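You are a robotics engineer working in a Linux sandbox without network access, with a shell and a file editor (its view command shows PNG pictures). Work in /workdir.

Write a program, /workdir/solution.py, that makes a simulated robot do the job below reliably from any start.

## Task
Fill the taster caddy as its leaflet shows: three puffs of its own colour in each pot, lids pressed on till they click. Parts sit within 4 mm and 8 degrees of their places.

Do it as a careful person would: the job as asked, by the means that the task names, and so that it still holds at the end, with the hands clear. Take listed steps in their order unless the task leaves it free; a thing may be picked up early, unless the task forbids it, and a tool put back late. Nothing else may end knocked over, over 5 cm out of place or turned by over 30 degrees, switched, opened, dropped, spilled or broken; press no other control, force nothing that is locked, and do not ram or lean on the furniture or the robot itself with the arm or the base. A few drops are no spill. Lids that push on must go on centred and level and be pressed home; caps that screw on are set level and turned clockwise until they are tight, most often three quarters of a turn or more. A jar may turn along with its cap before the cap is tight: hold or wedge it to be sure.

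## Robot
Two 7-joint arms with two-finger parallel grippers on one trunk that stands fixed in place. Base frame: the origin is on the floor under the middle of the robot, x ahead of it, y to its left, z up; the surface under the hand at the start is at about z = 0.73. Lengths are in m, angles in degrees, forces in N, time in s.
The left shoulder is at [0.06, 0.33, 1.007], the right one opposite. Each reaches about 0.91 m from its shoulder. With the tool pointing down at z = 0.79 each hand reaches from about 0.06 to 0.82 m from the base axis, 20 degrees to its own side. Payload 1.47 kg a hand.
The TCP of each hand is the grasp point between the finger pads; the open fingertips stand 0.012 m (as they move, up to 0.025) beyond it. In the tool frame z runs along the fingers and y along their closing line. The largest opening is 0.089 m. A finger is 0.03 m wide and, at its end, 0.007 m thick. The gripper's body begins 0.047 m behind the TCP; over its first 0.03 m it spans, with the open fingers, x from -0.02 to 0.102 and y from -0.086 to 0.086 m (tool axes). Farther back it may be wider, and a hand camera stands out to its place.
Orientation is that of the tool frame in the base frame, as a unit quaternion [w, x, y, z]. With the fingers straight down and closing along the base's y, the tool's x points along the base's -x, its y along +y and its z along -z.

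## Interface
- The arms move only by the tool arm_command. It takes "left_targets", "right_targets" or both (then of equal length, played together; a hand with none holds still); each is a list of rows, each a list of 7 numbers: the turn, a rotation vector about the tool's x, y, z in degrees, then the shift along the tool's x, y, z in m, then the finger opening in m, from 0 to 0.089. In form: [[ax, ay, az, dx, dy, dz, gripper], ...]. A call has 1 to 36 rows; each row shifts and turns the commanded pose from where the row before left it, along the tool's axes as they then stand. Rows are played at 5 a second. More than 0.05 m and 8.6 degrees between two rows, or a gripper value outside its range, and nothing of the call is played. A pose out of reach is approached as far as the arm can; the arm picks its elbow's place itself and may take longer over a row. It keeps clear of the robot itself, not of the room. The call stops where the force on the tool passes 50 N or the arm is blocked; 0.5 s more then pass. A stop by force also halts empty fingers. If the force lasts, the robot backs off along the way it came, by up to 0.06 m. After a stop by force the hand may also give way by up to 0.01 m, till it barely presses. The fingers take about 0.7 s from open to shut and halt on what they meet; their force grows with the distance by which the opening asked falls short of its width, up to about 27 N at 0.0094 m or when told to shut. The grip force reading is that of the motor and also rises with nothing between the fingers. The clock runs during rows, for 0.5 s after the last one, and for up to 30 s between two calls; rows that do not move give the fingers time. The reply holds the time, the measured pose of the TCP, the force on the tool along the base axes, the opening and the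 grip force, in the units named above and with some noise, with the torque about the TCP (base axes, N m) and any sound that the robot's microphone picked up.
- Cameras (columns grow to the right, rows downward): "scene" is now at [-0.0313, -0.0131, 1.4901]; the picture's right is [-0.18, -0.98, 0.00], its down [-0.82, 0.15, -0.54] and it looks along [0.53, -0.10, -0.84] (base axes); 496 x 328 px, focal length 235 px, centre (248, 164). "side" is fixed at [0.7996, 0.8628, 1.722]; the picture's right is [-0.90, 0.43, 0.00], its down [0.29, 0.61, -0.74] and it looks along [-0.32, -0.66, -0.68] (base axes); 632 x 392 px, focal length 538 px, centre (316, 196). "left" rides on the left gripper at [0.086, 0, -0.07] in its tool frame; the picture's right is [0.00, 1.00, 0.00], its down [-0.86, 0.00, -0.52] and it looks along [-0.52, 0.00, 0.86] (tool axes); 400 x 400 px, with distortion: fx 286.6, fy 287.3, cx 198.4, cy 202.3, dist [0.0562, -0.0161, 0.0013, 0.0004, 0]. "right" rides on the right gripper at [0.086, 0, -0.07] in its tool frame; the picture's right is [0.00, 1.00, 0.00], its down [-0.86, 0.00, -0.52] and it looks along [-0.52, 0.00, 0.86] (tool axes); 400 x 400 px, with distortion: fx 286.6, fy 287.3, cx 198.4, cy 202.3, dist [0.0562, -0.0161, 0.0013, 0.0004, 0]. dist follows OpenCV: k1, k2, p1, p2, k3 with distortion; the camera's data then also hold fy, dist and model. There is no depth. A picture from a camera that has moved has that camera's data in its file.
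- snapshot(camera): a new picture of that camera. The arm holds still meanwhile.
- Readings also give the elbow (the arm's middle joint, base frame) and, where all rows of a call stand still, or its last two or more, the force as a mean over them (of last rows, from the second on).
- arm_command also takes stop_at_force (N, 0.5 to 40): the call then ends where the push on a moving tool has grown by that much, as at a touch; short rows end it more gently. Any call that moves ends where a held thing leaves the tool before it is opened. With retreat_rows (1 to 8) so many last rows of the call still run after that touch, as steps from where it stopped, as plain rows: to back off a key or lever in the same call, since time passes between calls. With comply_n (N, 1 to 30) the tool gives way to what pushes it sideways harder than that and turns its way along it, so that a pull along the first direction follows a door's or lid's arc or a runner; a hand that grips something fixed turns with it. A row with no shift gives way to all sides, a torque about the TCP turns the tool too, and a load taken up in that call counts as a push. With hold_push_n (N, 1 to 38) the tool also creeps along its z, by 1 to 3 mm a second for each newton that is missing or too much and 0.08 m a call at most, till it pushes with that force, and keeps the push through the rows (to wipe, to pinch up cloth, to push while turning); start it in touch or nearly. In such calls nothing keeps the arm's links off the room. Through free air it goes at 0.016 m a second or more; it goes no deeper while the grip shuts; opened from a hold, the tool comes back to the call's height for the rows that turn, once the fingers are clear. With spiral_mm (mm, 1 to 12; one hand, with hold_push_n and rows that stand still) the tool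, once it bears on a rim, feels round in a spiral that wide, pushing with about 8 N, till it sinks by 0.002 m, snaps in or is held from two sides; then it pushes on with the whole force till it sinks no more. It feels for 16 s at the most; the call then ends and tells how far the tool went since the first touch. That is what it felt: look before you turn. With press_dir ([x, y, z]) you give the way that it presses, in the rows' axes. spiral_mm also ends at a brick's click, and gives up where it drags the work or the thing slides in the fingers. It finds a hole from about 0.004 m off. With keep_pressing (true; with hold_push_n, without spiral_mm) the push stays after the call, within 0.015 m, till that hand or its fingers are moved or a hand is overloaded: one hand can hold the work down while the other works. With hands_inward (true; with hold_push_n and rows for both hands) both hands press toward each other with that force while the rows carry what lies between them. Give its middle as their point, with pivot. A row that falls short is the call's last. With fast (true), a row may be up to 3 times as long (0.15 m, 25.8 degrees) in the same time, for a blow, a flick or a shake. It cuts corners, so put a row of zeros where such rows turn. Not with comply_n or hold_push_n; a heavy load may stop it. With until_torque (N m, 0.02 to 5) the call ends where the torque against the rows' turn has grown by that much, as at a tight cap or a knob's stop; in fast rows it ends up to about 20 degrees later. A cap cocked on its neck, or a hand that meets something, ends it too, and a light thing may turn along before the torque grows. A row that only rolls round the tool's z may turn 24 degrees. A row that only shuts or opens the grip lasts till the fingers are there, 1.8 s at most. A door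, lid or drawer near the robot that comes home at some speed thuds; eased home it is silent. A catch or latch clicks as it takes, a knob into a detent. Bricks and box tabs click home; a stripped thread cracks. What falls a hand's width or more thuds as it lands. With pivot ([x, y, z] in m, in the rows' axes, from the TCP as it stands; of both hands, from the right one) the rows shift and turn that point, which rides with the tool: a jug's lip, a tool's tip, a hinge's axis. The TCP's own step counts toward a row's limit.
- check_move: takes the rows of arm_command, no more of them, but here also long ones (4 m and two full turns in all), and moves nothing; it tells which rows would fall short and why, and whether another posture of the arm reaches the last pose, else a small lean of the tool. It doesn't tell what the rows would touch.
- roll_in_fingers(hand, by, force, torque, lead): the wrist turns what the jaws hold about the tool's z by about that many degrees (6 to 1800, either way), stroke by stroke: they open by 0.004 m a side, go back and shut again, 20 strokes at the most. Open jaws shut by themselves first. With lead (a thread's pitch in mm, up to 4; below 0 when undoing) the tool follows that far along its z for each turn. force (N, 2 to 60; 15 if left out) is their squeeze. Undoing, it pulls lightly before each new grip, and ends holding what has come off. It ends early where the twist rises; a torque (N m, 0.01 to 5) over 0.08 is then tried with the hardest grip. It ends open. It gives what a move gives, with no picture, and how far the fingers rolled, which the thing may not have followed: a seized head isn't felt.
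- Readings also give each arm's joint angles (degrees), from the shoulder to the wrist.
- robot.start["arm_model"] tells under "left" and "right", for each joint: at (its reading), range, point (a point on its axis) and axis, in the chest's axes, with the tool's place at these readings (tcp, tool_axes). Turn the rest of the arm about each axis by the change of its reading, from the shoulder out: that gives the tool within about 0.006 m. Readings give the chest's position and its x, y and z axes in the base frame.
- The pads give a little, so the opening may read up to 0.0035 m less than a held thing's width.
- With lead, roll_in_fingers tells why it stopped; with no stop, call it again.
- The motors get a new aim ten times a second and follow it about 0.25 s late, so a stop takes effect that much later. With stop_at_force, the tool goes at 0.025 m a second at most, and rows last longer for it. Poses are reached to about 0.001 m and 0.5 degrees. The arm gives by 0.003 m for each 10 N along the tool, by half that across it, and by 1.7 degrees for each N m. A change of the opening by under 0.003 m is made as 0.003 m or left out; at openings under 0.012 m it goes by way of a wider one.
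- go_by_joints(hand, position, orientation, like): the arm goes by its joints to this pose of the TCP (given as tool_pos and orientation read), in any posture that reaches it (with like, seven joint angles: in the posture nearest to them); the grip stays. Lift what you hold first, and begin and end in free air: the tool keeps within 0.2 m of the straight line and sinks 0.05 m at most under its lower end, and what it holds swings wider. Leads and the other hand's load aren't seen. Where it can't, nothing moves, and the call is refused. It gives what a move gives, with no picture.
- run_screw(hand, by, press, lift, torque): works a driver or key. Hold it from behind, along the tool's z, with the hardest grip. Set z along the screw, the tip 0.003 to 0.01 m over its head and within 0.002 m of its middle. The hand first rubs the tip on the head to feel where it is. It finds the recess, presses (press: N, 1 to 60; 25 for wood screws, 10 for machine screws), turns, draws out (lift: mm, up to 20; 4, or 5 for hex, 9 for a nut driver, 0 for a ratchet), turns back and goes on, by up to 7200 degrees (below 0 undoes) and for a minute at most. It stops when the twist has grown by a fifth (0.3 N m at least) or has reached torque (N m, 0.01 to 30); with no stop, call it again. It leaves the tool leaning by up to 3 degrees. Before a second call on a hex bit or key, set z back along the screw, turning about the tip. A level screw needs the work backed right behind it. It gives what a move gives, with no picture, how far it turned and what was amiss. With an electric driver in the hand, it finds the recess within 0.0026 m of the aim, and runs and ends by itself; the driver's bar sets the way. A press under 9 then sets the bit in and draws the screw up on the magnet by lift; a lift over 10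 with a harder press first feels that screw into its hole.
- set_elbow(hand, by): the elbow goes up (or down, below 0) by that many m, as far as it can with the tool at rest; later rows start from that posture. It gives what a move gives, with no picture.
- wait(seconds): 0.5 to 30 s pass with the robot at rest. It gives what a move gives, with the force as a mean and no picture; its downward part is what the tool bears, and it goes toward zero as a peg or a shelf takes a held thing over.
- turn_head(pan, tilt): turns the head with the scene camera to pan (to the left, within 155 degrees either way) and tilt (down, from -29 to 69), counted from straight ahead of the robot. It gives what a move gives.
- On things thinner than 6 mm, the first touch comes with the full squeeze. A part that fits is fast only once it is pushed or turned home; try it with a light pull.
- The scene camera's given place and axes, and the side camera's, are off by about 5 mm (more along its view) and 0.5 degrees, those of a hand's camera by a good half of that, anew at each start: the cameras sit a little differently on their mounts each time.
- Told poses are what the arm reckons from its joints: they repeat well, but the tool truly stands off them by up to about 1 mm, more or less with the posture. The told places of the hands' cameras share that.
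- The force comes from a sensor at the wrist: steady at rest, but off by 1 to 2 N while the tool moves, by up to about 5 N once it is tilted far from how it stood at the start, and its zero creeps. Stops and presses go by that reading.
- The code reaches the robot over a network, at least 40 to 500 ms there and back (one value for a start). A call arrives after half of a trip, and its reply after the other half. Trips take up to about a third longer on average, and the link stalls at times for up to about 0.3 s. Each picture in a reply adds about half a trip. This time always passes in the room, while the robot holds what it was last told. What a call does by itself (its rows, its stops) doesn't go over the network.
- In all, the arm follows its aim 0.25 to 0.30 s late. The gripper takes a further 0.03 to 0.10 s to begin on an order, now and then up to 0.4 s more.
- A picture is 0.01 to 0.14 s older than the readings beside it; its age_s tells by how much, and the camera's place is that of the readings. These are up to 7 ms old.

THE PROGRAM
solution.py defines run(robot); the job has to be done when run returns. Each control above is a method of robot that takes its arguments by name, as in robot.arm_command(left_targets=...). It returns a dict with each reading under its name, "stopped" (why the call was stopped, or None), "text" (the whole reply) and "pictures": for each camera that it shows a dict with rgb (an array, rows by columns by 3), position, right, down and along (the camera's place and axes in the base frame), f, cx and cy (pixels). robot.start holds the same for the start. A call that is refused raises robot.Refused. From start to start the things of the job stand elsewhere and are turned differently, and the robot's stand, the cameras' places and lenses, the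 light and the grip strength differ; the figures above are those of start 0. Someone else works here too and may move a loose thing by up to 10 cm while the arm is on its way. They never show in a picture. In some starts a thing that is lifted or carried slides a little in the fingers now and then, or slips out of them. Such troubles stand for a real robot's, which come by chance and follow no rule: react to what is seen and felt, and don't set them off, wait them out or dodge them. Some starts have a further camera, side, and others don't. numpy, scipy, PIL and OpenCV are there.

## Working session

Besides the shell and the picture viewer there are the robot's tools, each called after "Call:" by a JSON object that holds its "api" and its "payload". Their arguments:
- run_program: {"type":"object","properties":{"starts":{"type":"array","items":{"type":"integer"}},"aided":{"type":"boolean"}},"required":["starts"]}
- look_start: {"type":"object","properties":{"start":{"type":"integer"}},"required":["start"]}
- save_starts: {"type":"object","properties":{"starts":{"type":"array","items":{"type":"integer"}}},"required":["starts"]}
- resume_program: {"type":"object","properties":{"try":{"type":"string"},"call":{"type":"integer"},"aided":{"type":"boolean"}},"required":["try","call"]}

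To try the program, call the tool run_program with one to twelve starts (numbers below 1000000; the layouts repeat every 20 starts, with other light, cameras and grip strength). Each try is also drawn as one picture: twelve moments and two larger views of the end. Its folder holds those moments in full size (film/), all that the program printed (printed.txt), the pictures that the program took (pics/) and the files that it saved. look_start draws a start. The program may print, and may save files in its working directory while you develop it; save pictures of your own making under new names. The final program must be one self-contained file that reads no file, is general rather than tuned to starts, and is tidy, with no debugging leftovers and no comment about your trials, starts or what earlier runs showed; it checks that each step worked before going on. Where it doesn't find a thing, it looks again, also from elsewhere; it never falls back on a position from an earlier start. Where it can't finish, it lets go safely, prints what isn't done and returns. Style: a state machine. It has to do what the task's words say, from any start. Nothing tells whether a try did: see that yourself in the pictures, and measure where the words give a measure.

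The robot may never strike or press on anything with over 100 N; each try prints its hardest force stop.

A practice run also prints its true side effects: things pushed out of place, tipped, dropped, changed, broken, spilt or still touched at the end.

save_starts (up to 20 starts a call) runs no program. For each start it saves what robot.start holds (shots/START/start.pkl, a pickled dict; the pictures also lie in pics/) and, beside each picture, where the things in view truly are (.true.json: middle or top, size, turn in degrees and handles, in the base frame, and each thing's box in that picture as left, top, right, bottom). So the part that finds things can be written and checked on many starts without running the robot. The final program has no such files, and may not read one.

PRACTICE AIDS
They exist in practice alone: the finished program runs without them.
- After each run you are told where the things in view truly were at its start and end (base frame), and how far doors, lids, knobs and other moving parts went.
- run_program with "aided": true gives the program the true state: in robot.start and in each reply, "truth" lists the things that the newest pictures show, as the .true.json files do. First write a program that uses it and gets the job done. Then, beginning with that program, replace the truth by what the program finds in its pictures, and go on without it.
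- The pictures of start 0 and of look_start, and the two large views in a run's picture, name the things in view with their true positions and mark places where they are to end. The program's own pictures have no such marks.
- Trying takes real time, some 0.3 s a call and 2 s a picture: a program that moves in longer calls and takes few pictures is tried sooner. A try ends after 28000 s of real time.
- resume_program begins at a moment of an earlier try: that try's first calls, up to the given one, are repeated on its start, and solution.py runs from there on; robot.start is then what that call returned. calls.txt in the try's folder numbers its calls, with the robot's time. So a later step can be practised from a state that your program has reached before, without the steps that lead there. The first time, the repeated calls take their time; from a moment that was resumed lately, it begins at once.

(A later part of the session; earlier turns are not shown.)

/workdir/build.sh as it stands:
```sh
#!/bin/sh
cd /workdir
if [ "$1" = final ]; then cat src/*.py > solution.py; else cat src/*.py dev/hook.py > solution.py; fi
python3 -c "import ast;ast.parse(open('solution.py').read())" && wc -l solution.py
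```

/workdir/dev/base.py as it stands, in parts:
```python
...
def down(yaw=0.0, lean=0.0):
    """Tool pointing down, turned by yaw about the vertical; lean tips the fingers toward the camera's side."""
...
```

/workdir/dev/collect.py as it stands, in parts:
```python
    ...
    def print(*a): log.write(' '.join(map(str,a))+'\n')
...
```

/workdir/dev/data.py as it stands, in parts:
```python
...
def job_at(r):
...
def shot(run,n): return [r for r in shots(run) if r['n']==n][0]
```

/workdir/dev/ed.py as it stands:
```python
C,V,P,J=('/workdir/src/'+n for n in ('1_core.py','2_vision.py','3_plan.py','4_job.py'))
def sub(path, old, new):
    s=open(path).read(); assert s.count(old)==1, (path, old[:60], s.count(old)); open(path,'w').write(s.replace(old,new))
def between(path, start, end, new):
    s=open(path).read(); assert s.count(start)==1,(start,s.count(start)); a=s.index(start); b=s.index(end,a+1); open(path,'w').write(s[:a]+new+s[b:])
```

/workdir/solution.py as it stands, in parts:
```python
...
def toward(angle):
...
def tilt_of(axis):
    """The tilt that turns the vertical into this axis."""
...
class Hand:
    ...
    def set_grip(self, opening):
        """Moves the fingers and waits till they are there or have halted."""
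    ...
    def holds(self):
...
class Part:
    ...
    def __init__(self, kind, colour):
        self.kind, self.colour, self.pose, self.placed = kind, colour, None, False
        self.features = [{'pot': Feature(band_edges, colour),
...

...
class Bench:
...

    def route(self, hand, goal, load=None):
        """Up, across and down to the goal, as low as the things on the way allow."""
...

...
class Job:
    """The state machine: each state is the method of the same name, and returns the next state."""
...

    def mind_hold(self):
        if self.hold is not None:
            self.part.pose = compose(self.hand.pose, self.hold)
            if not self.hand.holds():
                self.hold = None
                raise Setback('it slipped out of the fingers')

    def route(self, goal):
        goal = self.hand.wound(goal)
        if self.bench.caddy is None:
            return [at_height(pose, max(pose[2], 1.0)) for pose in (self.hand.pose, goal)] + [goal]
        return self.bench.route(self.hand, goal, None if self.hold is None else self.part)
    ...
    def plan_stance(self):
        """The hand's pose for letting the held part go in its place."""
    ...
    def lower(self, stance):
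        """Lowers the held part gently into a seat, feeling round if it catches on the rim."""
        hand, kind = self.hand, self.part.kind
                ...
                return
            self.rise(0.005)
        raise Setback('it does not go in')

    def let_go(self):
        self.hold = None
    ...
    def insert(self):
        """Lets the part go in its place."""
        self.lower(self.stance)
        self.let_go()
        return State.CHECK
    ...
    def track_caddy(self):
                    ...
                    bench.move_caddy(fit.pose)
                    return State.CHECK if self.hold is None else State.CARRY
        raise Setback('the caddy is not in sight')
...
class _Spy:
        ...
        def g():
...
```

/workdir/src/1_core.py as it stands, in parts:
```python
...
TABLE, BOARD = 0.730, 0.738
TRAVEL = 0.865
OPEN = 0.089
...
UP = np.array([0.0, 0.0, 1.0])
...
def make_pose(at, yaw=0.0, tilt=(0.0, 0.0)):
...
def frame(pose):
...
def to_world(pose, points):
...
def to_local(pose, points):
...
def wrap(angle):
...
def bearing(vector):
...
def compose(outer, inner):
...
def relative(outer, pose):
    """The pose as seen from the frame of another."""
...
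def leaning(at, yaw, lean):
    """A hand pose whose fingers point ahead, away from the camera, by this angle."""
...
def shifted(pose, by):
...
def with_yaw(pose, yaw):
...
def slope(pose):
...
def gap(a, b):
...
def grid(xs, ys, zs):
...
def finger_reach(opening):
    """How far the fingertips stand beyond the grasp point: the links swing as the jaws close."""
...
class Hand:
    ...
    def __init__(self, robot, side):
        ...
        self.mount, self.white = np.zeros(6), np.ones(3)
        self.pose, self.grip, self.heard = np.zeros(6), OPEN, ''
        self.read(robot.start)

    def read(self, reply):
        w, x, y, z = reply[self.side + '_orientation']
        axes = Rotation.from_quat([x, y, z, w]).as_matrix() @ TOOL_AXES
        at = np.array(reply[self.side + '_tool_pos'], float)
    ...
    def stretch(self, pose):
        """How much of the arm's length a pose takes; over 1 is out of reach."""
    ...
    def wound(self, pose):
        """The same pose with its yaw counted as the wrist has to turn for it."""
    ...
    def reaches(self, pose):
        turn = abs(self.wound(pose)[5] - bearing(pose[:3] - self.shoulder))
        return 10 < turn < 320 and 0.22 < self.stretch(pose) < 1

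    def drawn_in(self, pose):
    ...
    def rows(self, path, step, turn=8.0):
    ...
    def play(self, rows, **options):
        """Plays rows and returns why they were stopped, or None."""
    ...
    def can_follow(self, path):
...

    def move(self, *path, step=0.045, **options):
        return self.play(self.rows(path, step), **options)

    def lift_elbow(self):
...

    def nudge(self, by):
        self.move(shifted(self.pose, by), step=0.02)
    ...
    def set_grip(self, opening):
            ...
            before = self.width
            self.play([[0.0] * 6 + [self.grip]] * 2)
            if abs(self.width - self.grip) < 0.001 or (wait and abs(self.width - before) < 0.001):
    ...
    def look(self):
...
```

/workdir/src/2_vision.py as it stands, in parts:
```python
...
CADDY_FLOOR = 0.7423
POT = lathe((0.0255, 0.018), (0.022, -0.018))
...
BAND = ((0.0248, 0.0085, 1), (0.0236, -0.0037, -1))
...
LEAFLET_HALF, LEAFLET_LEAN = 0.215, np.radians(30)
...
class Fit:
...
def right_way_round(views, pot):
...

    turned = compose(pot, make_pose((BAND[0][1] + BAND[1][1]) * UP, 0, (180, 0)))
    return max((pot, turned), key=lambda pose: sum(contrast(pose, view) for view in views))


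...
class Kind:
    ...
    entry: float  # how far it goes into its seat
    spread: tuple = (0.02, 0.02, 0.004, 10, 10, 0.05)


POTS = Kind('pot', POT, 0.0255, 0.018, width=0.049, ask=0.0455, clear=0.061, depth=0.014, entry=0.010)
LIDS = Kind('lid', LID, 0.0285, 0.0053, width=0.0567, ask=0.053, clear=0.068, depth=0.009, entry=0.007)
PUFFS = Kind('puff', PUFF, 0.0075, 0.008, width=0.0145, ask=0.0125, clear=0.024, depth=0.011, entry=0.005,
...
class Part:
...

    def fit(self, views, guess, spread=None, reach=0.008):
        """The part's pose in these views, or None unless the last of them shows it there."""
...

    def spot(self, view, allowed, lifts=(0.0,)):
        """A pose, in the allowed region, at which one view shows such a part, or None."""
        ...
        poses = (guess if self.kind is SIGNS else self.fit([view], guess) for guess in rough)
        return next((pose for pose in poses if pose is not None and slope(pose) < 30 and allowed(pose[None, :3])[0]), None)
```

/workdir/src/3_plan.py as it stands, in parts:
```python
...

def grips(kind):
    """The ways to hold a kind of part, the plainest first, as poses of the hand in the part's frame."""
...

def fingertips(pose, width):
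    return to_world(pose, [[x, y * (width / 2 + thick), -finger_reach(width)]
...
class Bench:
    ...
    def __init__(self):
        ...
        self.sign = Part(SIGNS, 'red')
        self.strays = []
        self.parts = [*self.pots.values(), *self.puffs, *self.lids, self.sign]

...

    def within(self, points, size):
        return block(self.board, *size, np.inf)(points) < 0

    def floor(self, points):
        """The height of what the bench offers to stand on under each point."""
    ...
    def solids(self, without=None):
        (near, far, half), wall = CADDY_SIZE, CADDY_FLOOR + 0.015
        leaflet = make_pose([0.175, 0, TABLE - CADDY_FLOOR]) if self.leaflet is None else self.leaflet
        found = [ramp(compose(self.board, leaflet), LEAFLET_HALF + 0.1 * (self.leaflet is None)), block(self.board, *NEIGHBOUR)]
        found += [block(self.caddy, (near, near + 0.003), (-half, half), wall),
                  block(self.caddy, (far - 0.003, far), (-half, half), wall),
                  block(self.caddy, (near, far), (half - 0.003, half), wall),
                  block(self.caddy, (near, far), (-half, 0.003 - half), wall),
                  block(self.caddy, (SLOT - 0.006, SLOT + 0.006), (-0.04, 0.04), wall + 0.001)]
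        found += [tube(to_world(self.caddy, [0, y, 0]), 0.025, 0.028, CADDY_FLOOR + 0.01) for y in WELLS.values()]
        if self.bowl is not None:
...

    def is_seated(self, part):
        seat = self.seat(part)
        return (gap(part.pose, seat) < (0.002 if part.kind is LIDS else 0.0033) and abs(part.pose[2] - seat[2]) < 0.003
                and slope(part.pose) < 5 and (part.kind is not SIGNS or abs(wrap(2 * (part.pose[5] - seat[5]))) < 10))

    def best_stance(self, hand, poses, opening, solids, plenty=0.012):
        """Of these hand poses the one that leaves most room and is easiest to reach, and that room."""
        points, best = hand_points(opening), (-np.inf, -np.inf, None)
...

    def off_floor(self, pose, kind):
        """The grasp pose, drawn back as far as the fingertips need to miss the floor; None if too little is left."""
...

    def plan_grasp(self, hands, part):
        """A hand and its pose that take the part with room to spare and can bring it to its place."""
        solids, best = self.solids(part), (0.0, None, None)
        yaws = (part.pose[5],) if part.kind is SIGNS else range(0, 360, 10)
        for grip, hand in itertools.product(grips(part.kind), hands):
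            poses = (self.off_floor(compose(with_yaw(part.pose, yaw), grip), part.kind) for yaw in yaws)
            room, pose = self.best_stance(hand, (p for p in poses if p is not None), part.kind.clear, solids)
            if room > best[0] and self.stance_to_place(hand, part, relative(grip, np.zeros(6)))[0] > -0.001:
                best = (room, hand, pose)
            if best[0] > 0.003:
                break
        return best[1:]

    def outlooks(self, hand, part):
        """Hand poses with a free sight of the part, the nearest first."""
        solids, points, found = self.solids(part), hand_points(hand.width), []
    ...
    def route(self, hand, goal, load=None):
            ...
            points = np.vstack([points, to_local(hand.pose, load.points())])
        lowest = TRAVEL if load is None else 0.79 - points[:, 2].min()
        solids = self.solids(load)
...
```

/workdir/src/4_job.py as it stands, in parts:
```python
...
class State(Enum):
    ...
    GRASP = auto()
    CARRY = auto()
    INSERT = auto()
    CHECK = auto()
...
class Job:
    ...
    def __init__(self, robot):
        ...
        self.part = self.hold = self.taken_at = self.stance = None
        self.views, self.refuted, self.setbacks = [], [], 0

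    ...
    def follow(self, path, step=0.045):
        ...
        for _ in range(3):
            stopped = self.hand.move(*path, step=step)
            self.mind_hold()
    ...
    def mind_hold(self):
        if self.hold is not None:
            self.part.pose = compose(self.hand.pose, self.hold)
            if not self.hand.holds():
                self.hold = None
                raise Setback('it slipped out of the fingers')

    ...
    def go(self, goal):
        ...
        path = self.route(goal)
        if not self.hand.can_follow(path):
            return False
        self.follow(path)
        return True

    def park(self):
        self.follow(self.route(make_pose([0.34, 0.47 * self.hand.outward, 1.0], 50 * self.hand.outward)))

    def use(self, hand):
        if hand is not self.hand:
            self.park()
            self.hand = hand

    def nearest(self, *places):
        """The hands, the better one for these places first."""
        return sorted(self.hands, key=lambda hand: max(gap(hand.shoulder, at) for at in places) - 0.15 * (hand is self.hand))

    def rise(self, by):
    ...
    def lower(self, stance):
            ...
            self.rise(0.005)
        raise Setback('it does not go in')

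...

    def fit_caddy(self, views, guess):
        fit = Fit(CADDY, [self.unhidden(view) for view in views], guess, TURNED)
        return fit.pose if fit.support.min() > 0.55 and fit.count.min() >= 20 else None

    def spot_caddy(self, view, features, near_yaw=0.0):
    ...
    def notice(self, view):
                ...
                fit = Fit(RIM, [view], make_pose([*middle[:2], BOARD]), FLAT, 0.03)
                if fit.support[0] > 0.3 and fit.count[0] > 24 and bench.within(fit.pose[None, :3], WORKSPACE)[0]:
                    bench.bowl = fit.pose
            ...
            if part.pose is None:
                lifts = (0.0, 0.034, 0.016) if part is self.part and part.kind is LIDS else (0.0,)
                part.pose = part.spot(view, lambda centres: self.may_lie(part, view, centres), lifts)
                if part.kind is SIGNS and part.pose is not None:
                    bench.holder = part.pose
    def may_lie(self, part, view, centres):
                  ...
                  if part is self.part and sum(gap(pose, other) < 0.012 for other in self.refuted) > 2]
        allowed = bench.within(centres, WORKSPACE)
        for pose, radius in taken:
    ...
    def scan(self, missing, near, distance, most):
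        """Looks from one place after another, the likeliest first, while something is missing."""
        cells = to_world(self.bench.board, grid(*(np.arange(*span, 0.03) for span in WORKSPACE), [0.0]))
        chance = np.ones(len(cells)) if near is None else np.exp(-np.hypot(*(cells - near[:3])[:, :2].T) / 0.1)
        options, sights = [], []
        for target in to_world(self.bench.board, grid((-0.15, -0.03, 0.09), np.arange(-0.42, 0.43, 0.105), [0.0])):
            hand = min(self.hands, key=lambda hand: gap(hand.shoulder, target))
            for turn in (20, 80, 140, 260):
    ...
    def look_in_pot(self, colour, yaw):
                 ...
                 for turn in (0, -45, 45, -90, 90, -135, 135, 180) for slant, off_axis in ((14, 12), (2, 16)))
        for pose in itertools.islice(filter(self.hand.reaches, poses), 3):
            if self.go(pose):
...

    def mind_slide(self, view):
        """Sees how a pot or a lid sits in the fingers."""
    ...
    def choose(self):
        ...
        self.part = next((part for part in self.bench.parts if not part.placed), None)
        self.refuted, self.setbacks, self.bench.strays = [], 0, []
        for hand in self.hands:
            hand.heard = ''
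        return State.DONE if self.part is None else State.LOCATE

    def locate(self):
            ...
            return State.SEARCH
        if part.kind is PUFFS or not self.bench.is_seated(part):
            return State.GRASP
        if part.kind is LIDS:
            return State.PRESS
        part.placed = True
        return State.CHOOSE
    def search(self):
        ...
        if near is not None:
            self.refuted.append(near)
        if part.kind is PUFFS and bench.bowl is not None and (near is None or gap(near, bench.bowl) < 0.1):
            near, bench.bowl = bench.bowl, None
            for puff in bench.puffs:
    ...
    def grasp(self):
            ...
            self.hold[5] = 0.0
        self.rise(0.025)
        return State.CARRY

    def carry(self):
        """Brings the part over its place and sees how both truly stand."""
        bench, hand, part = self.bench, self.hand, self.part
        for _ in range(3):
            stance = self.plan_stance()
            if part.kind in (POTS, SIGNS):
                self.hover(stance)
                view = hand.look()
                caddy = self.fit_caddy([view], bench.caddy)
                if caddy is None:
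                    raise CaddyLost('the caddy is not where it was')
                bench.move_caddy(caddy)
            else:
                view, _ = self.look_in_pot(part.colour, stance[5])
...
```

```bash
cd /workdir && python3 - <<'E'
exec(open('dev/ed.py').read())
# ---- core
sub(C,"""        self.pose, self.grip, self.heard = np.zeros(6), OPEN, ''
""","""        self.pose, self.grip, self.heard, self.refused = np.zeros(6), OPEN, '', []
""")
sub(C,"""        w, x, y, z = reply[self.side + '_orientation']
""","""        w, x, y, z = self.orientation = reply[self.side + '_orientation']
""")
sub(C,"""        turn = abs(self.wound(pose)[5] - bearing(pose[:3] - self.shoulder))
        return 10 < turn < 320 and 0.22 < self.stretch(pose) < 1
""","""        pose = self.wound(pose)
        turn = abs(pose[5] - bearing(pose[:3] - self.shoulder))
        tried = any(np.all(np.abs(pose - other) < [0.02, 0.02, 0.06, 5, 5, 25]) for other in self.refused)
        return 10 < turn < 320 and 0.22 < self.stretch(pose) < 1 and not tried
""")
sub(C,"""    def move(self, *path, step=0.045, **options):
        return self.play(self.rows(path, step), **options)
""","""    def rest(self, count):
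        return [[0.0] * 6 + [self.grip]] * count

    def move(self, *path, step=0.045, rest=0, **options):
        return self.play(self.rows(path, step) + self.rest(rest), **options)
""")
sub(C,"self.play([[0.0] * 6 + [self.grip]] * 2)","self.play(self.rest(2))")
sub(C,'''    def nudge(self, by):''','''    def unwind(self):
        """Takes the arm by its joints to the plainest posture for the pose it is in."""
        like = [0.0, -30.0, 0.0, self.joints[3], 0.0, 75.0, self.joints[6]]
        self.read(self.robot.go_by_joints(hand=self.side, position=self.pose[:3].tolist(), orientation=self.orientation, like=like))
        self.refused = []

    def nudge(self, by):''')
# ---- vision
sub(V,"""    turned = compose(pot, make_pose((BAND[0][1] + BAND[1][1]) * UP, 0, (180, 0)))
    return max((pot, turned), key=lambda pose: sum(contrast(pose, view) for view in views))
""","""    def worth(pose):
        mouth_rise = np.clip(90 - slope(pose), -8, 8) if abs(90 - slope(pose)) < 30 else 0
        return np.mean([contrast(pose, view) for view in views]) + 0.0004 * mouth_rise

    return max(pot, compose(pot, make_pose((BAND[0][1] + BAND[1][1]) * UP, 0, (180, 0))), key=worth)
""")
sub(V,"""    spread: tuple = (0.02, 0.02, 0.004, 10, 10, 0.05)
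""","""    spread: tuple = (0.02, 0.02, 0.004, 10, 10, 0.05)
    rests: tuple = ((0.0, False),)  # how it may come to rest: how much higher than usual, and whether on its side
""")
sub(V,"clear=0.061, depth=0.014, entry=0.010)","clear=0.061, depth=0.014, entry=0.010,\n            rests=((0.0, False), (0.006, True), (0.014, False), (0.018, True)))")
sub(V,"clear=0.068, depth=0.009, entry=0.007)","clear=0.068, depth=0.009, entry=0.007,\n            rests=((0.0, False), (-0.008, False), (0.034, False), (0.016, False)))")
between(V,"    def spot(self, view, allowed, lifts","\x00" if False else "if pose is not None and slope(pose) < 30","    @@")
sub(V,"    @@if pose is not None and slope(pose) < 30 and allowed(pose[None, :3])[0]), None)\n",'''    def spot(self, view, allowed, anyhow=False):
        """A pose, in the allowed region, at which one view shows such a part, or None; `anyhow` it may have fallen."""
        for rest in self.kind.rests[:None if anyhow else 1]:
            for guess in guesses(view, self.kind, self.colour, allowed, 14 if self.kind is PUFFS else 3, *rest):
                pose = guess if self.kind is SIGNS else self.fit([view], guess)
                if pose is not None and slope(pose - guess) < 30 and allowed(pose[None, :3])[0]:
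                    return pose
        return None
''')
sub(V,"""    def fit(self, views, guess, spread=None""","""    def toppled(self):
        return slope(self.pose) > 50

    def fit(self, views, guess, spread=None""")
# ---- plan
between(P,"def grips(kind):","def fingertips(",'''def grips(part):
    """The ways to hold a part, the plainest first, as poses of the hand in the part's frame.

    A toppled pot is taken with the hand leaning toward its mouth, so that the wrist can turn it up.
    """
    kind = part.kind
    if part.toppled():
        middle, depth = -0.004, 0.008
        pitches = [way * (slope(part.pose) - lean) for lean in (27, 18, 9, 0) for way in (1, -1)]
    else:
        middle, depth, pitches = kind.half, kind.depth, (0, 6, -6, 12, -12, 18, -18, 24, -24)
    for pitch, yaw in itertools.product(pitches, (-90, 90) if kind is SIGNS else (0,)):
        pose = leaning(middle * UP, yaw, pitch)
        yield shifted(pose, frame(pose)[:, 2] * (finger_reach(kind.width) - depth))


''')
sub(P,"""        self.strays = []
""","""        self.strays, self.workspace = [], np.array(WORKSPACE)
""")
between(P,"    def within(self, points, size):","    def floor(",'''    def widen(self, pose):
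        """Lets the workspace take in all places to which a thing may have been moved from this pose."""
        at = to_local(self.board, pose[:3])[:2]
        self.workspace = np.c_[np.minimum(self.workspace[:, 0], at - 0.13), np.maximum(self.workspace[:, 1], at + 0.13)]

    def within(self, points):
        return (block(self.board, *self.workspace, np.inf)(points) < 0) & (self.behind()(points) > 0)

    def behind(self):
        """The room that the leaflet takes, with a wide margin where it wasn't seen."""
        if self.leaflet is None:
            return ramp(compose(self.board, make_pose([0.18, 0, TABLE - CADDY_FLOOR])), LEAFLET_HALF + 0.09)
        return ramp(compose(self.board, self.leaflet), LEAFLET_HALF)

    def next_door(self, part):
        """The neighbouring work place, except round a part that has come to lie there."""
        place = block(self.board, *NEIGHBOUR)
        if part is None or place(part.pose[None, :3])[0] > 0.03:
            return place
        return lambda points: np.maximum(place(points), -tube(part.pose, -1, 0.09, np.inf)(points))

''')
sub(P,"""        leaflet = make_pose([0.175, 0, TABLE - CADDY_FLOOR]) if self.leaflet is None else self.leaflet
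        found = [ramp(compose(self.board, leaflet), LEAFLET_HALF + 0.1 * (self.leaflet is None)), block(self.board, *NEIGHBOUR)]
        found += [block(self.caddy, (near, near + 0.003), (-half, half), wall),
                  block(self.caddy, (far - 0.003, far), (-half, half), wall),
                  block(self.caddy, (near, far), (half - 0.003, half), wall),
                  block(self.caddy, (near, far), (-half, 0.003 - half), wall),
                  block(self.caddy, (SLOT - 0.006, SLOT + 0.006), (-0.04, 0.04), wall + 0.001)]
""","""        found = [self.behind(), self.next_door(without),
                 block(self.caddy, (near, near + 0.003), (-half, half), wall),
                 block(self.caddy, (far - 0.003, far), (-half, half), wall),
                 block(self.caddy, (near, far), (half - 0.003, half), wall),
                 block(self.caddy, (near, far), (-half, 0.003 - half), wall),
                 block(self.caddy, (SLOT - 0.006, SLOT + 0.006), (-0.04, 0.04), wall + 0.001)]
""")
between(P,"    def is_seated(self, part):","    def best_stance(",'''    def is_seated(self, part):
        seat = self.seat(part)
        off, lean = {LIDS: (0.002, 5), POTS: (0.0033, 5), SIGNS: (0.0045, 9)}[part.kind]
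        return (gap(part.pose, seat) < off and abs(part.pose[2] - seat[2]) < 0.003 and slope(part.pose) < lean
                and (part.kind is not SIGNS or abs(wrap(2 * (part.pose[5] - seat[5]))) < 12))

''')
sub(P,'''    def off_floor(self, pose, kind):''','''    def stance_to_right(self, hand, part, hold):
        """The hand pose that holds a toppled pot on the bare board, turned so far up that it falls the rest of the way."""
        solids = self.solids(part)
        spots = to_world(self.board, grid(np.arange(-0.13, 0.1, 0.02), np.arange(-0.37, 0.38, 0.02), [BOARD - CADDY_FLOOR]))
        room = np.min([solid(spots) for solid in solids], 0) - (self.floor(spots) > BOARD)
        spot = spots[np.argmax(np.minimum(room, 0.08) - 0.2 * np.linalg.norm(spots - part.pose[:3], axis=1))]
        poses = []
        for yaw, lean in itertools.product(range(0, 360, 15), range(-57, 34, 6)):
            pose = leaning(np.zeros(3), yaw, lean)
            pot = compose(pose, hold)
            if slope(pot) < 28 or (slope(hold) > 110 and slope(pot) < 105):
                poses.append(shifted(pose, spot - [*pot[:2], to_world(pot, POT)[:, 2].min()]))
        return self.best_stance(hand, poses, part.kind.clear, solids)

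    def off_floor(self, pose, kind):''')
between(P,"    def plan_grasp(self, hands, part):","    def outlooks(",'''    def plan_grasp(self, hands, part):
        """A hand and its pose that take the part with room to spare and can bring it to its place."""
        solids, best = self.solids(part), (0.0, None, None)
        yaws = (part.pose[5],) if part.kind is SIGNS else np.arange(0, 360, 10) + part.toppled() * bearing(frame(part.pose)[:, 2])
        onward = self.stance_to_right if part.toppled() else self.stance_to_place
        for grip, hand in itertools.product(grips(part), hands):
            poses = (self.off_floor(compose(with_yaw(part.pose, yaw), grip), part.kind) for yaw in yaws)
            room, pose = self.best_stance(hand, (p for p in poses if p is not None and slope(p) < 36), part.kind.clear, solids)
            if room > best[0] and onward(hand, part, relative(grip, np.zeros(6)))[0] > -0.001:
                best = (room, hand, pose)
            if best[0] > 0.003:
                break
        return best[1:]

''')
sub(P,"lowest = TRAVEL if load is None else 0.79 - points[:, 2].min()","lowest = TRAVEL if load is None else BOARD + 0.028 - points[:, 2].min()")
# ---- job
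sub(J,"    CARRY = auto()\n","    STAND_UP = auto()\n    CARRY = auto()\n")
sub(J,"stopped = self.hand.move(*path, step=step)","stopped = self.hand.move(*path, step=step, rest=2)")
sub(J,"""        if not self.hand.can_follow(path):
            return False
        self.follow(path)
        return True
""","""        if not self.hand.can_follow(path):
            self.hand.refused.append(path[-1])
            return False
        self.follow(path, 0.045 if self.hold is None else 0.03)
        return True
""")
sub(J,"""    def use(self, hand):
        if hand is not self.hand:
            self.park()
            self.hand = hand
""","""    def use(self, hand):
        \"\"\"Makes an empty hand the working one, and frees its shoulder if that has wound up.\"\"\"
        if hand is not self.hand:
            self.park()
            self.hand = hand
        if abs(hand.joints[0]) > 100:
            self.park()
            hand.unwind()
""")
sub(J,"""        fit = Fit(CADDY, [self.unhidden(view) for view in views], guess, TURNED)
        return fit.pose if fit.support.min() > 0.55 and fit.count.min() >= 20 else None
""","""        fits = [Fit(CADDY, [self.unhidden(view)], guess, TURNED, reach) for reach in (0.008, 0.018)]
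        fit = max(fits, key=lambda fit: fit.support[0])
        return fit.pose if fit.support[0] > 0.55 and fit.count[0] >= 20 else None
""")
sub(J,"def fit_caddy(self, views, guess):","def fit_caddy(self, view, guess):")
sub(J,"self.fit_caddy([view], bench.caddy)","self.fit_caddy(view, bench.caddy)")
sub(J,"bench.within(fit.pose[None, :3], WORKSPACE)[0]","bench.within(fit.pose[None, :3])[0]")
sub(J,"bench.within(centres, WORKSPACE)","bench.within(centres)")
sub(J,"""                lifts = (0.0, 0.034, 0.016) if part is self.part and part.kind is LIDS else (0.0,)
                part.pose = part.spot(view, lambda centres: self.may_lie(part, view, centres), lifts)
""","""                part.pose = part.spot(view, lambda centres: self.may_lie(part, view, centres), part is self.part)
""")
sub(J,"""        cells = to_world(self.bench.board, grid(*(np.arange(*span, 0.03) for span in WORKSPACE), [0.0]))
""","""        board, spans = self.bench.board, self.bench.workspace
        cells = to_world(board, grid(*(np.arange(*span, 0.03) for span in spans), [0.0]))
        cells = cells[self.bench.within(cells)]
""")
sub(J,"""        for target in to_world(self.bench.board, grid((-0.15, -0.03, 0.09), np.arange(-0.42, 0.43, 0.105), [0.0])):
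""","""        marks = (np.linspace(low + 0.09, high - 0.09, int((high - low) / 0.11)) for low, high in spans)
        for target in to_world(board, grid(*marks, [0.0])):
""")
sub(J,"""            self.refuted.append(near)
""","""            self.refuted.append(near)
            bench.widen(self.refuted[0])
""")
sub(J,"""        self.refuted, self.setbacks, self.bench.strays = [], 0, []
        for hand in self.hands:
            hand.heard = ''
""","""        self.refuted, self.setbacks, self.taken_at, self.bench.strays = [], 0, None, []
        for hand in self.hands:
            hand.heard, hand.refused = '', []
""")
sub(J,"""        if part.kind is PUFFS or not self.bench.is_seated(part):
            return State.GRASP
""","""        if part.kind is PUFFS or not self.bench.is_seated(part):
            if part.kind is POTS and (part.toppled() or self.dropped):
                part.pose = right_way_round(self.views, part.pose)
            return State.GRASP
""")
sub(J,"self.views, self.refuted, self.setbacks = [], [], 0","self.views, self.refuted, self.setbacks, self.dropped = [], [], 0, False")
sub(J,"self.refuted, self.setbacks, self.taken_at, self.bench.strays = [], 0, None, []","self.refuted, self.setbacks, self.dropped, self.bench.strays = [], 0, False, []")
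sub(J,"""                self.hold = None
                raise Setback('it slipped""","""                self.hold, self.dropped = None, True
                raise Setback('it slipped""")
sub(J,"""        self.rise(0.025)
        return State.CARRY
""","""        self.rise(0.025)
        return State.STAND_UP if part.toppled() else State.CARRY

    def stand_up(self):
        \"\"\"Turns a toppled pot up with the wrist and sets it down on the board.\"\"\"
        part = self.part
        _, stance = self.bench.stance_to_right(self.hand, part, self.hold)
        if stance is None:
            raise Setback('no way to stand it up')
        self.hover(stance)
        self.lower(stance)
        self.let_go()
        if not part.toppled():
            part.pose = make_pose([*to_world(part.pose, -POTS.half * UP)[:2], BOARD + POTS.half])
        return State.LOCATE
""")
sub(J,"""        if self.hold is not None:
            return State.CARRY if""","""        if self.hold is not None and slope(self.hold) > 40:
            return State.STAND_UP if self.setbacks < self.TRIES else State.GIVEN_UP
        if self.hold is not None:
            return State.CARRY if""")
sub(J,"        raise Setback('it does not go in')","        raise CaddyLost('it does not go in')")
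between(J,"        for pose in itertools.islice(filter(self.hand.reaches, poses), 3):","    def mind_slide(",'''        for _ in itertools.islice((pose for pose in poses if self.hand.reaches(pose) and self.go(pose)), 3):
            view = self.hand.look()
            fit = Fit(MOUTH, [view], pot.pose, FLAT, 0.005)
            if fit.support[0] > 0.44:
                pot.pose, found = fit.pose, puffs_in(view, fit.pose, colour)
                for puff, place in zip(self.bench.filling(colour), found):
                    puff.pose = place
                return view, found
        raise CaddyLost('its pot is not seen in the well')

''')
E
grep -n "def run" -A16 src/4_job.py | head -20; grep -n "def recover" -A36 src/4_job.py
```

```text
45:    def run(self):
46-        state = State.FIND_CADDY
47-        while state not in (State.DONE, State.GIVEN_UP):
48-            try:
49-                state = getattr(self, state.name.lower())()
50-            except (Setback, self.robot.Refused) as setback:
51-                self.setbacks += 1
52-                print(f'{state.name}, {self.part or "the caddy"}: {setback}')
53-                if self.setbacks >= 2 * self.TRIES:
54-                    state = State.GIVEN_UP
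55-                else:
56-                    state = State.TRACK_CADDY if isinstance(setback, CaddyLost) and self.setbacks < self.TRIES else State.RECOVER
57-        self.finish()
58-
59-    # ---- moving
60-
61-    def follow(self, path, step=0.045):
--
536:def run(robot):
537-    Job(robot).run()
491:    def recover(self):
492-        """Gets the hand free after a setback and starts the step anew."""
493-        part = self.part
494-        if part is None:
495-            return State.FIND_CADDY if self.setbacks < 3 else State.GIVEN_UP
496-        if self.hold is not None and slope(self.hold) > 40:
497-            return State.STAND_UP if self.setbacks < self.TRIES else State.GIVEN_UP
498-        if self.hold is not None:
499-            return State.CARRY if self.setbacks % 2 and self.setbacks < self.TRIES else State.PUT_BACK
500-        self.let_go()
501-        if self.setbacks >= self.TRIES:
502-            return State.GIVEN_UP
503-        if part.pose is not None:
504-            if gap(part.pose, self.bench.seat(part)) < 0.02:
505-                return State.CHECK
506-            part.pose = make_pose([*part.pose[:2], self.bench.floor(part.pose[None, :3])[0] + part.kind.half], part.pose[5])
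507-        return State.LOCATE
508-
509-    def put_back(self):
510-        """Sets the held part down where it was taken."""
511-        hand, part = self.hand, self.part
512-        yaws = (0,) if part.kind is SIGNS else range(0, 360, 10)
513-        poses = [hand_for(with_yaw(self.taken_at, self.taken_at[5] + yaw), self.hold) for yaw in yaws]
514-        _, pose = self.bench.best_stance(hand, poses, part.kind.clear, self.bench.solids(part))
515-        if pose is None:
516-            raise Setback('the arm does not get back')
517-        self.hover(pose)
518-        self.lower(pose)
519-        self.let_go()
520-        part.pose = self.taken_at
521-        return State.LOCATE if self.setbacks < self.TRIES else State.GIVEN_UP
522-
523-    def finish(self):
524-        """Sets down what is still held, clears the hands and tells what is left to do."""
525-        try:
526-            if self.hold is not None:
527-                self.hand.feel(shifted(self.hand.pose, (TABLE - self.part.points()[:, 2].min()) * UP), step=0.004)
```

```bash
cd /workdir && python3 - <<'E'
exec(open('dev/ed.py').read())
sub(J,'''"""Lowers the held part gently into a seat, feeling round if it catches on the rim."""''','''"""Lowers the held part gently into a seat, feeling round if it catches on the rim. Tells whether it is down."""''')
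sub(J,"""                return
            self.rise(0.005)
        raise CaddyLost('it does not go in')
""","""                return True
            self.rise(0.005)
        return False

    def set_down(self, stance):
        if stance is None:
            raise Setback('no way to set it down')
        self.hover(stance)
        if not self.lower(stance):
            raise Setback('something is in the way')
        self.let_go()
""")
sub(J,"""        _, stance = self.bench.stance_to_right(self.hand, part, self.hold)
        if stance is None:
            raise Setback('no way to stand it up')
        self.hover(stance)
        self.lower(stance)
        self.let_go()
""","""        self.set_down(self.bench.stance_to_right(self.hand, part, self.hold)[1])
""")
sub(J,"""        self.lower(self.stance)
""","""        if not self.lower(self.stance):
            raise CaddyLost('it does not go in')
""")
sub(J,"""        _, pose = self.bench.best_stance(hand, poses, part.kind.clear, self.bench.solids(part))
        if pose is None:
            raise Setback('the arm does not get back')
        self.hover(pose)
        self.lower(pose)
        self.let_go()
""","""        self.set_down(self.bench.best_stance(hand, poses, part.kind.clear, self.bench.solids(part))[1])
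""")
sub(J,"return State.CHECK if self.hold is None else State.CARRY","return State.CHECK if self.hold is None else State.RECOVER")
sub(J,"""        if part.pose is not None:
            if gap(part.pose, self.bench.seat(part)) < 0.02:
                return State.CHECK
            part.pose = make_pose([*part.pose[:2], self.bench.floor(part.pose[None, :3])[0] + part.kind.half], part.pose[5])
        return State.LOCATE
""","""        return State.CHECK if part.pose is not None and gap(part.pose, self.bench.seat(part)) < 0.02 else State.LOCATE
""")
between(J,"    def mind_hold(self):","    def route(",'''    def mind_hold(self):
        """Keeps track of the held part, and of where it will have landed if it is gone."""
        part = self.part
        if self.hold is not None:
            part.pose = compose(self.hand.pose, self.hold)
            if not self.hand.holds():
                part.pose = make_pose([*part.pose[:2], self.bench.floor(part.pose[None, :3])[0] + part.kind.half], part.pose[5])
                self.hold, part.fallen = None, True
                raise Setback('it slipped out of the fingers')

''')
sub(J,"self.views, self.refuted, self.setbacks, self.dropped = [], [], 0, False","self.views, self.refuted, self.setbacks = [], [], 0")
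sub(J,"self.refuted, self.setbacks, self.dropped, self.bench.strays = [], 0, False, []","self.refuted, self.setbacks, self.bench.strays = [], 0, []")
sub(J,"(part.toppled() or self.dropped)","(part.toppled() or (part.fallen and self.bench.floor(part.pose[None, :3])[0] <= BOARD))")
sub(V,"self.kind, self.colour, self.pose, self.placed = kind, colour, None, False","self.kind, self.colour, self.pose = kind, colour, None\n        self.placed = self.fallen = False")
E
cat > dev/exp3.py <<'E'

# ---- experiment: drops
_run = run
def run(robot):
    rng = np.random.default_rng(int(abs(robot.start['right_tool_pos'][0]) * 1e4))
    carry, choose, done = Job.carry, Job.choose, {}
    def choose2(job):
        if SKIP(job) and not done.get('skip'):
            done['skip'] = 1
            for p in SKIP(job): p.placed, p.pose = True, None
        return choose(job)
    def carry2(job):
        part, hand, b = job.part, job.hand, job.bench
        if done.get(id(part)) or not DROP(part): return carry(job)
        done[id(part)] = 1
        stance = job.plan_stance(); above = shifted(stance, (part.kind.entry + 0.014) * UP)
        path = job.route(above); f = rng.uniform(0.15, 0.85) if part.kind is not PUFFS else rng.uniform(0.0, 0.5)
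        mid = path[0] + f * (path[1] - path[0])
        if part.kind is POTS and part.colour != 'red':
            job.follow([path[0], mid]); lean = leaning(mid[:3] + 0.012 * UP, mid[5], -rng.uniform(45, 55))
            if hand.can_follow([lean]): job.follow([lean])
            hand.set_grip(part.kind.clear)
        else:
            rows = hand.rows([path[0], mid], 0.03); n = len(rows)
            rows = hand.rows([path[0], mid, mid + 0.15 * (path[1] - path[0])], 0.03) + hand.rest(3)
            for r in rows[n - 1:]: r[6] = part.kind.width + 0.004
            hand.play(rows); hand.grip = part.kind.width + 0.004
        LOG('DROPPED', part); job.mind_hold(); LOG('still held'); return carry(job)
    Job.carry, Job.choose = carry2, choose2
    _run(robot)
SKIP = lambda job: job.bench.puffs + [job.bench.sign] * 0
DROP = lambda part: part.kind in (POTS, LIDS)
E
./build.sh; cat dev/exp3.py >> solution.py; python3 - <<'E'
exec(open('/workdir/dev/data.py').read())
import time
r=shot('023_start17',56); j=job_at(r); b=j.bench; p=j.part; b.leaflet=make_pose([.19,-.04,-.012])
p.pose=make_pose([0.477,-0.182,0.762],0,tilt_of(np.cos(np.radians(85))*UP+np.sin(np.radians(85))*toward(-125)))
t=time.time(); h,g=b.plan_grasp(j.hands,p); print(h.side,g.round(3),time.time()-t)
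hold=relative(g,p.pose); hold[1]=hold[5]=0; print(hold.round(3)); room,s=b.stance_to_right(h,p,hold); print(room,s.round(3),compose(s,hold).round(3))
p.pose=make_pose([0.42,-0.25,0.756],0,(179,3))
t=time.time(); h,g=b.plan_grasp(j.hands,p); print(h.side,g.round(3),time.time()-t)
hold=relative(g,p.pose); hold[1]=hold[5]=0; print(hold.round(3)); room,s=b.stance_to_right(h,p,hold); print(room,s.round(3),compose(s,hold).round(3))
E
```

```text
1607 solution.py
right [   0.475   -0.184    0.775   22.117  -15.487 -125.   ] 0.05495405197143555
[ 0.003  0.    -0.013 -0.    58.     0.   ]
0.012 [  0.453  -0.231   0.773 -31.876  -8.541 -75.   ] [  0.455  -0.24    0.764  24.148   6.47  -75.   ]
right [  0.416  -0.244   0.773 -24.944 -14.442 -58.918] 0.20563197135925293
[  -0.002    0.      -0.019   -0.    -152.025    0.   ]
0.012 [  0.423  -0.253   0.777  44.167  25.5   -60.   ] [  0.415  -0.24    0.767 -87.49  -50.513 -60.   ]
```

Call:
{"api": "run_program", "payload": {"starts": [31,32,37,26,34,36], "aided": true}}

```text
start 31: the program ran to its end; ended at 732 s after 555 calls; force stops 0; side effects: none; picture: runs/024_start31/film.png
truly, at the start (base frame, m): cheese pot middle [0.426, -0.152, 0.756], turned 7.0 degrees; cheese puff middle [0.54, 0.357, 0.75], turned 48.0 degrees; cheese puff middle [0.499, 0.305, 0.75], turned -173.0 degrees; cheese puff middle [0.567, 0.319, 0.75], turned 59.0 degrees; chilli pot middle [0.419, -0.06, 0.756], turned -38.0 degrees; chilli puff middle [0.531, 0.292, 0.75], turned 155.0 degrees; chilli puff middle [0.514, 0.247, 0.75], turned 119.0 degrees; chilli puff middle [0.572, 0.275, 0.75], turned -62.0 degrees; seaweed pot middle [0.495, -0.366, 0.756], turned 61.0 degrees; seaweed puff middle [0.601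, 0.344, 0.75], turned 173.0 degrees; seaweed puff middle [0.621, 0.285, 0.75], turned 153.0 degrees; seaweed puff middle [0.58, 0.233, 0.75], turned -161.0 degrees; taster sign middle [0.674, -0.23, 0.773], turned -90.0 degrees; yellow pot lid middle [0.663, -0.324, 0.743], turned 21.0 degrees; red pot lid middle [0.615, -0.16, 0.743], turned -125.0 degrees; green pot lid middle [0.524, -0.27, 0.743], turned 84.0 degrees
truly, at the end (base frame, m): cheese pot middle [0.575, 0.096, 0.76], turned -44.0 degrees; cheese puff middle [0.54, 0.357, 0.75], turned 48.0 degrees; cheese puff middle [0.499, 0.305, 0.75], turned -173.0 degrees; cheese puff middle [0.567, 0.319, 0.75], turned 59.0 degrees; chilli pot middle [0.576, 0.02, 0.76], turned -72.0 degrees; chilli puff middle [0.531, 0.292, 0.75], turned 155.0 degrees; chilli puff middle [0.514, 0.247, 0.75], turned 119.0 degrees; chilli puff middle [0.572, 0.275, 0.75], turned -62.0 degrees; seaweed pot middle [0.576, -0.055, 0.76], turned 131.0 degrees; seaweed puff middle [0.601, 0.344, 0.75], turned 173.0 degrees; seaweed puff middle [0.622, 0.285, 0.75], turned 153.0 degrees; seaweed puff middle [0.58, 0.233, 0.75], turned -161.0 degrees; taster sign middle [0.674, -0.23, 0.773], turned -90.0 degrees; yellow pot lid middle [0.575, 0.096, 0.775], turned 52.0 degrees; red pot lid middle [0.614, -0.048, 0.766], turned -102.0 degrees; green pot lid middle [0.524, -0.27, 0.743], turned 84.0 degrees
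13 of 16

start 32: the program ran to its end; ended at 796 s after 629 calls; force stops 0; side effects: none; picture: runs/024_start32/film.png
truly, at the start (base frame, m): cheese pot middle [0.405, -0.24, 0.756], turned -143.0 degrees; cheese puff middle [0.49, 0.307, 0.75], turned 48.0 degrees; cheese puff middle [0.449, 0.255, 0.75], turned -173.0 degrees; cheese puff middle [0.517, 0.269, 0.75], turned 59.0 degrees; chilli pot middle [0.619, -0.44, 0.756], turned -166.0 degrees; chilli puff middle [0.481, 0.242, 0.75], turned 155.0 degrees; chilli puff middle [0.464, 0.197, 0.75], turned 119.0 degrees; chilli puff middle [0.522, 0.225, 0.75], turned -62.0 degrees; seaweed pot middle [0.422, -0.321, 0.756], turned 0.0 degrees; seaweed puff middle [0.551, 0.294, 0.75], turned 173.0 degrees; seaweed puff middle [0.571, 0.235, 0.75], turned 153.0 degrees; seaweed puff middle [0.53, 0.183, 0.75], turned -161.0 degrees; taster sign middle [0.624, -0.28, 0.773], turned -90.0 degrees; yellow pot lid middle [0.366, -0.019, 0.743], turned 159.0 degrees; red pot lid middle [0.375, -0.141, 0.743], turned -122.0 degrees; green pot lid middle [0.533, -0.395, 0.743], turned -90.0 degrees
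truly, at the end (base frame, m): cheese pot middle [0.526, 0.045, 0.76], turned -130.0 degrees; cheese puff middle [0.49, 0.307, 0.75], turned 48.0 degrees; cheese puff middle [0.449, 0.255, 0.75], turned -173.0 degrees; cheese puff middle [0.517, 0.269, 0.75], turned 59.0 degrees; chilli pot middle [0.526, -0.033, 0.76], turned -122.0 degrees; chilli puff middle [0.481, 0.242, 0.75], turned 155.0 degrees; chilli puff middle [0.464, 0.197, 0.75], turned 119.0 degrees; chilli puff middle [0.522, 0.225, 0.75], turned -62.0 degrees; seaweed pot middle [0.525, -0.109, 0.76], turned 24.0 degrees; seaweed puff middle [0.551, 0.294, 0.75], turned 173.0 degrees; seaweed puff middle [0.572, 0.235, 0.75], turned 153.0 degrees; seaweed puff middle [0.53, 0.183, 0.75], turned -161.0 degrees; taster sign middle [0.585, -0.032, 0.777], turned -90.0 degrees; yellow pot lid middle [0.526, 0.045, 0.775], turned 109.0 degrees; red pot lid middle [0.526, -0.033, 0.775], turned -123.0 degrees; green pot lid middle [0.525, -0.109, 0.775], turned -46.0 degrees
16 of 16

start 37: the program ran to its end; ended at 314 s after 204 calls; force stops 0; side effects: none; picture: runs/024_start37/film.png
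truly, at the start (base frame, m): cheese pot middle [0.648, -0.147, 0.756], turned -112.0 degrees; cheese puff middle [0.49, 0.307, 0.75], turned 48.0 degrees; cheese puff middle [0.449, 0.255, 0.75], turned -173.0 degrees; cheese puff middle [0.517, 0.269, 0.75], turned 59.0 degrees; chilli pot middle [0.335, -0.432, 0.754], turned -84.0 degrees; chilli puff middle [0.481, 0.242, 0.75], turned 155.0 degrees; chilli puff middle [0.464, 0.197, 0.75], turned 119.0 degrees; chilli puff middle [0.522, 0.225, 0.75], turned -62.0 degrees; seaweed pot middle [0.455, -0.389, 0.756], turned -34.0 degrees; seaweed puff middle [0.551, 0.294, 0.75], turned 173.0 degrees; seaweed puff middle [0.571, 0.235, 0.75], turned 153.0 degrees; seaweed puff middle [0.53, 0.183, 0.75], turned -161.0 degrees; taster sign middle [0.624, -0.28, 0.773], turned -90.0 degrees; yellow pot lid middle [0.338, -0.155, 0.742], turned -30.0 degrees; red pot lid middle [0.571, -0.243, 0.743], turned -105.0 degrees; green pot lid middle [0.539, -0.419, 0.743], turned -74.0 degrees
truly, at the end (base frame, m): cheese pot middle [0.551, 0.004, 0.767], turned -111.0 degrees; cheese puff middle [0.49, 0.307, 0.75], turned 48.0 degrees; cheese puff middle [0.449, 0.255, 0.75], turned -173.0 degrees; cheese puff middle [0.517, 0.269, 0.75], turned 59.0 degrees; chilli pot middle [0.335, -0.432, 0.754], turned -84.0 degrees; chilli puff middle [0.481, 0.242, 0.75], turned 155.0 degrees; chilli puff middle [0.464, 0.197, 0.75], turned 119.0 degrees; chilli puff middle [0.522, 0.225, 0.75], turned -62.0 degrees; seaweed pot middle [0.455, -0.389, 0.756], turned -34.0 degrees; seaweed puff middle [0.551, 0.294, 0.75], turned 173.0 degrees; seaweed puff middle [0.571, 0.235, 0.75], turned 153.0 degrees; seaweed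 puff middle [0.53, 0.183, 0.75], turned -161.0 degrees; taster sign middle [0.624, -0.28, 0.773], turned -90.0 degrees; yellow pot lid middle [0.338, -0.155, 0.742], turned -30.0 degrees; red pot lid middle [0.571, -0.243, 0.743], turned -105.0 degrees; green pot lid middle [0.539, -0.419, 0.743], turned -74.0 degrees
9 of 16

start 26: the program ran to its end; ended at 415 s after 307 calls; force stops 0; side effects: none; picture: runs/024_start26/film.png
truly, at the start (base frame, m): cheese pot middle [0.296, -0.063, 0.756], turned 46.0 degrees; cheese puff middle [0.39, 0.457, 0.75], turned 48.0 degrees; cheese puff middle [0.349, 0.405, 0.75], turned -173.0 degrees; cheese puff middle [0.417, 0.419, 0.75], turned 59.0 degrees; chilli pot middle [0.549, -0.028, 0.756], turned 142.0 degrees; chilli puff middle [0.381, 0.392, 0.75], turned 155.0 degrees; chilli puff middle [0.364, 0.347, 0.75], turned 119.0 degrees; chilli puff middle [0.422, 0.375, 0.75], turned -62.0 degrees; seaweed pot middle [0.303, -0.162, 0.756], turned 14.0 degrees; seaweed puff middle [0.451, 0.444, 0.75], turned 173.0 degrees; seaweed puff middle [0.472, 0.385, 0.75], turned 153.0 degrees; seaweed puff middle [0.43, 0.333, 0.75], turned -161.0 degrees; taster sign middle [0.524, -0.13, 0.773], turned -90.0 degrees; yellow pot lid middle [0.241, -0.248, 0.743], turned 54.0 degrees; red pot lid middle [0.421, -0.054, 0.743], turned -179.0 degrees; green pot lid middle [0.433, -0.245, 0.743], turned -90.0 degrees
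truly, at the end (base frame, m): cheese pot middle [0.427, 0.197, 0.76], turned 88.0 degrees; cheese puff middle [0.39, 0.457, 0.75], turned 48.0 degrees; cheese puff middle [0.349, 0.405, 0.75], turned -173.0 degrees; cheese puff middle [0.417, 0.419, 0.75], turned 59.0 degrees; chilli pot middle [0.461, 0.089, 0.77], turned 162.0 degrees; chilli puff middle [0.381, 0.392, 0.75], turned 155.0 degrees; chilli puff middle [0.364, 0.347, 0.75], turned 119.0 degrees; chilli puff middle [0.422, 0.375, 0.75], turned -62.0 degrees; seaweed pot middle [0.303, -0.162, 0.756], turned 14.0 degrees; seaweed puff middle [0.451, 0.444, 0.75], turned 173.0 degrees; seaweed puff middle [0.472, 0.385, 0.75], turned 153.0 degrees; seaweed puff middle [0.43, 0.333, 0.75], turned -161.0 degrees; taster sign middle [0.524, -0.13, 0.773], turned -90.0 degrees; yellow pot lid middle [0.241, -0.248, 0.743], turned 54.0 degrees; red pot lid middle [0.421, -0.054, 0.743], turned -179.0 degrees; green pot lid middle [0.433, -0.245, 0.743], turned -90.0 degrees
10 of 16

start 34: the program ran to its end; ended at 1148 s after 648 calls; force stops 0; side effects: none; picture: runs/024_start34/film.png
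truly, at the start (base frame, m): cheese pot middle [0.554, -0.421, 0.754], turned 130.0 degrees; cheese puff middle [0.59, 0.357, 0.75], turned 48.0 degrees; cheese puff middle [0.549, 0.305, 0.75], turned -173.0 degrees; cheese puff middle [0.617, 0.319, 0.75], turned 59.0 degrees; chilli pot middle [0.437, -0.32, 0.755], turned 176.0 degrees; chilli puff middle [0.581, 0.292, 0.75], turned 155.0 degrees; chilli puff middle [0.564, 0.247, 0.75], turned 119.0 degrees; chilli puff middle [0.622, 0.275, 0.75], turned -62.0 degrees; seaweed pot middle [0.55, -0.323, 0.756], turned 85.0 degrees; seaweed puff middle [0.651, 0.344, 0.75], turned 173.0 degrees; seaweed puff middle [0.671, 0.284, 0.75], turned 153.0 degrees; seaweed puff middle [0.63, 0.233, 0.75], turned -161.0 degrees; taster sign middle [0.724, -0.23, 0.773], turned -90.0 degrees; yellow pot lid middle [0.454, -0.107, 0.743], turned -102.0 degrees; red pot lid middle [0.713, -0.368, 0.743], turned -166.0 degrees; green pot lid middle [0.633, -0.345, 0.743], turned -90.0 degrees
truly, at the end (base frame, m): cheese pot middle [0.628, 0.096, 0.76], turned -124.0 degrees; cheese puff middle [0.59, 0.357, 0.75], turned 48.0 degrees; cheese puff middle [0.549, 0.305, 0.75], turned -173.0 degrees; cheese puff middle [0.617, 0.319, 0.75], turned 59.0 degrees; chilli pot middle [0.627, 0.019, 0.76], turned -8.0 degrees; chilli puff middle [0.581, 0.292, 0.75], turned 155.0 degrees; chilli puff middle [0.564, 0.247, 0.75], turned 119.0 degrees; chilli puff middle [0.622, 0.275, 0.75], turned -62.0 degrees; seaweed pot middle [0.627, -0.056, 0.76], turned 108.0 degrees; seaweed puff middle [0.651, 0.344, 0.75], turned 173.0 degrees; seaweed puff middle [0.672, 0.285, 0.75], turned 153.0 degrees; seaweed puff middle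 [0.63, 0.233, 0.75], turned -161.0 degrees; taster sign middle [0.686, 0.02, 0.777], turned -90.0 degrees; yellow pot lid middle [0.628, 0.096, 0.775], turned -73.0 degrees; red pot lid middle [0.627, 0.019, 0.775], turned -53.0 degrees; green pot lid middle [0.627, -0.056, 0.775], turned -61.0 degrees
16 of 16

start 36: the program ran to its end; ended at 1294 s after 970 calls; force stops 0; side effects: none; picture: runs/024_start36/film.png
truly, at the start (base frame, m): cheese pot middle [0.659, 0.04, 0.756], turned -71.0 degrees; cheese puff middle [0.49, 0.457, 0.75], turned 49.0 degrees; cheese puff middle [0.449, 0.405, 0.75], turned -173.0 degrees; cheese puff middle [0.517, 0.419, 0.75], turned 59.0 degrees; chilli pot middle [0.452, -0.323, 0.753], turned 77.0 degrees; chilli puff middle [0.481, 0.392, 0.75], turned 155.0 degrees; chilli puff middle [0.464, 0.347, 0.75], turned 119.0 degrees; chilli puff middle [0.522, 0.375, 0.75], turned -62.0 degrees; seaweed pot middle [0.443, -0.21, 0.756], turned 103.0 degrees; seaweed puff middle [0.551, 0.444, 0.75], turned 173.0 degrees; seaweed puff middle [0.571, 0.385, 0.75], turned 153.0 degrees; seaweed puff middle [0.53, 0.333, 0.75], turned -161.0 degrees; taster sign middle [0.624, -0.13, 0.773], turned -90.0 degrees; yellow pot lid middle [0.423, -0.112, 0.743], turned -2.0 degrees; red pot lid middle [0.635, -0.251, 0.743], turned -27.0 degrees; green pot lid middle [0.533, -0.245, 0.743], turned -90.0 degrees
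truly, at the end (base frame, m): cheese pot middle [0.526, 0.196, 0.76], turned -33.0 degrees; cheese puff middle [0.49, 0.457, 0.75], turned 49.0 degrees; cheese puff middle [0.449, 0.405, 0.75], turned -173.0 degrees; cheese puff middle [0.517, 0.419, 0.75], turned 59.0 degrees; chilli pot middle [0.526, 0.12, 0.76], turned 114.0 degrees; chilli puff middle [0.481, 0.392, 0.75], turned 155.0 degrees; chilli puff middle [0.464, 0.347, 0.75], turned 119.0 degrees; chilli puff middle [0.522, 0.375, 0.75], turned -62.0 degrees; seaweed pot middle [0.527, 0.044, 0.76], turned 63.0 degrees; seaweed puff middle [0.551, 0.444, 0.75], turned 173.0 degrees; seaweed puff middle [0.571, 0.385, 0.75], turned 153.0 degrees; seaweed puff middle [0.53, 0.333, 0.75], turned -161.0 degrees; taster sign middle [0.625, -0.13, 0.773], turned -90.0 degrees; yellow pot lid middle [0.526, 0.196, 0.775], turned 20.0 degrees; red pot lid middle [0.556, -0.101, 0.743], turned -172.0 degrees; green pot lid middle [0.533, -0.245, 0.743], turned -90.0 degrees
13 of 16
```

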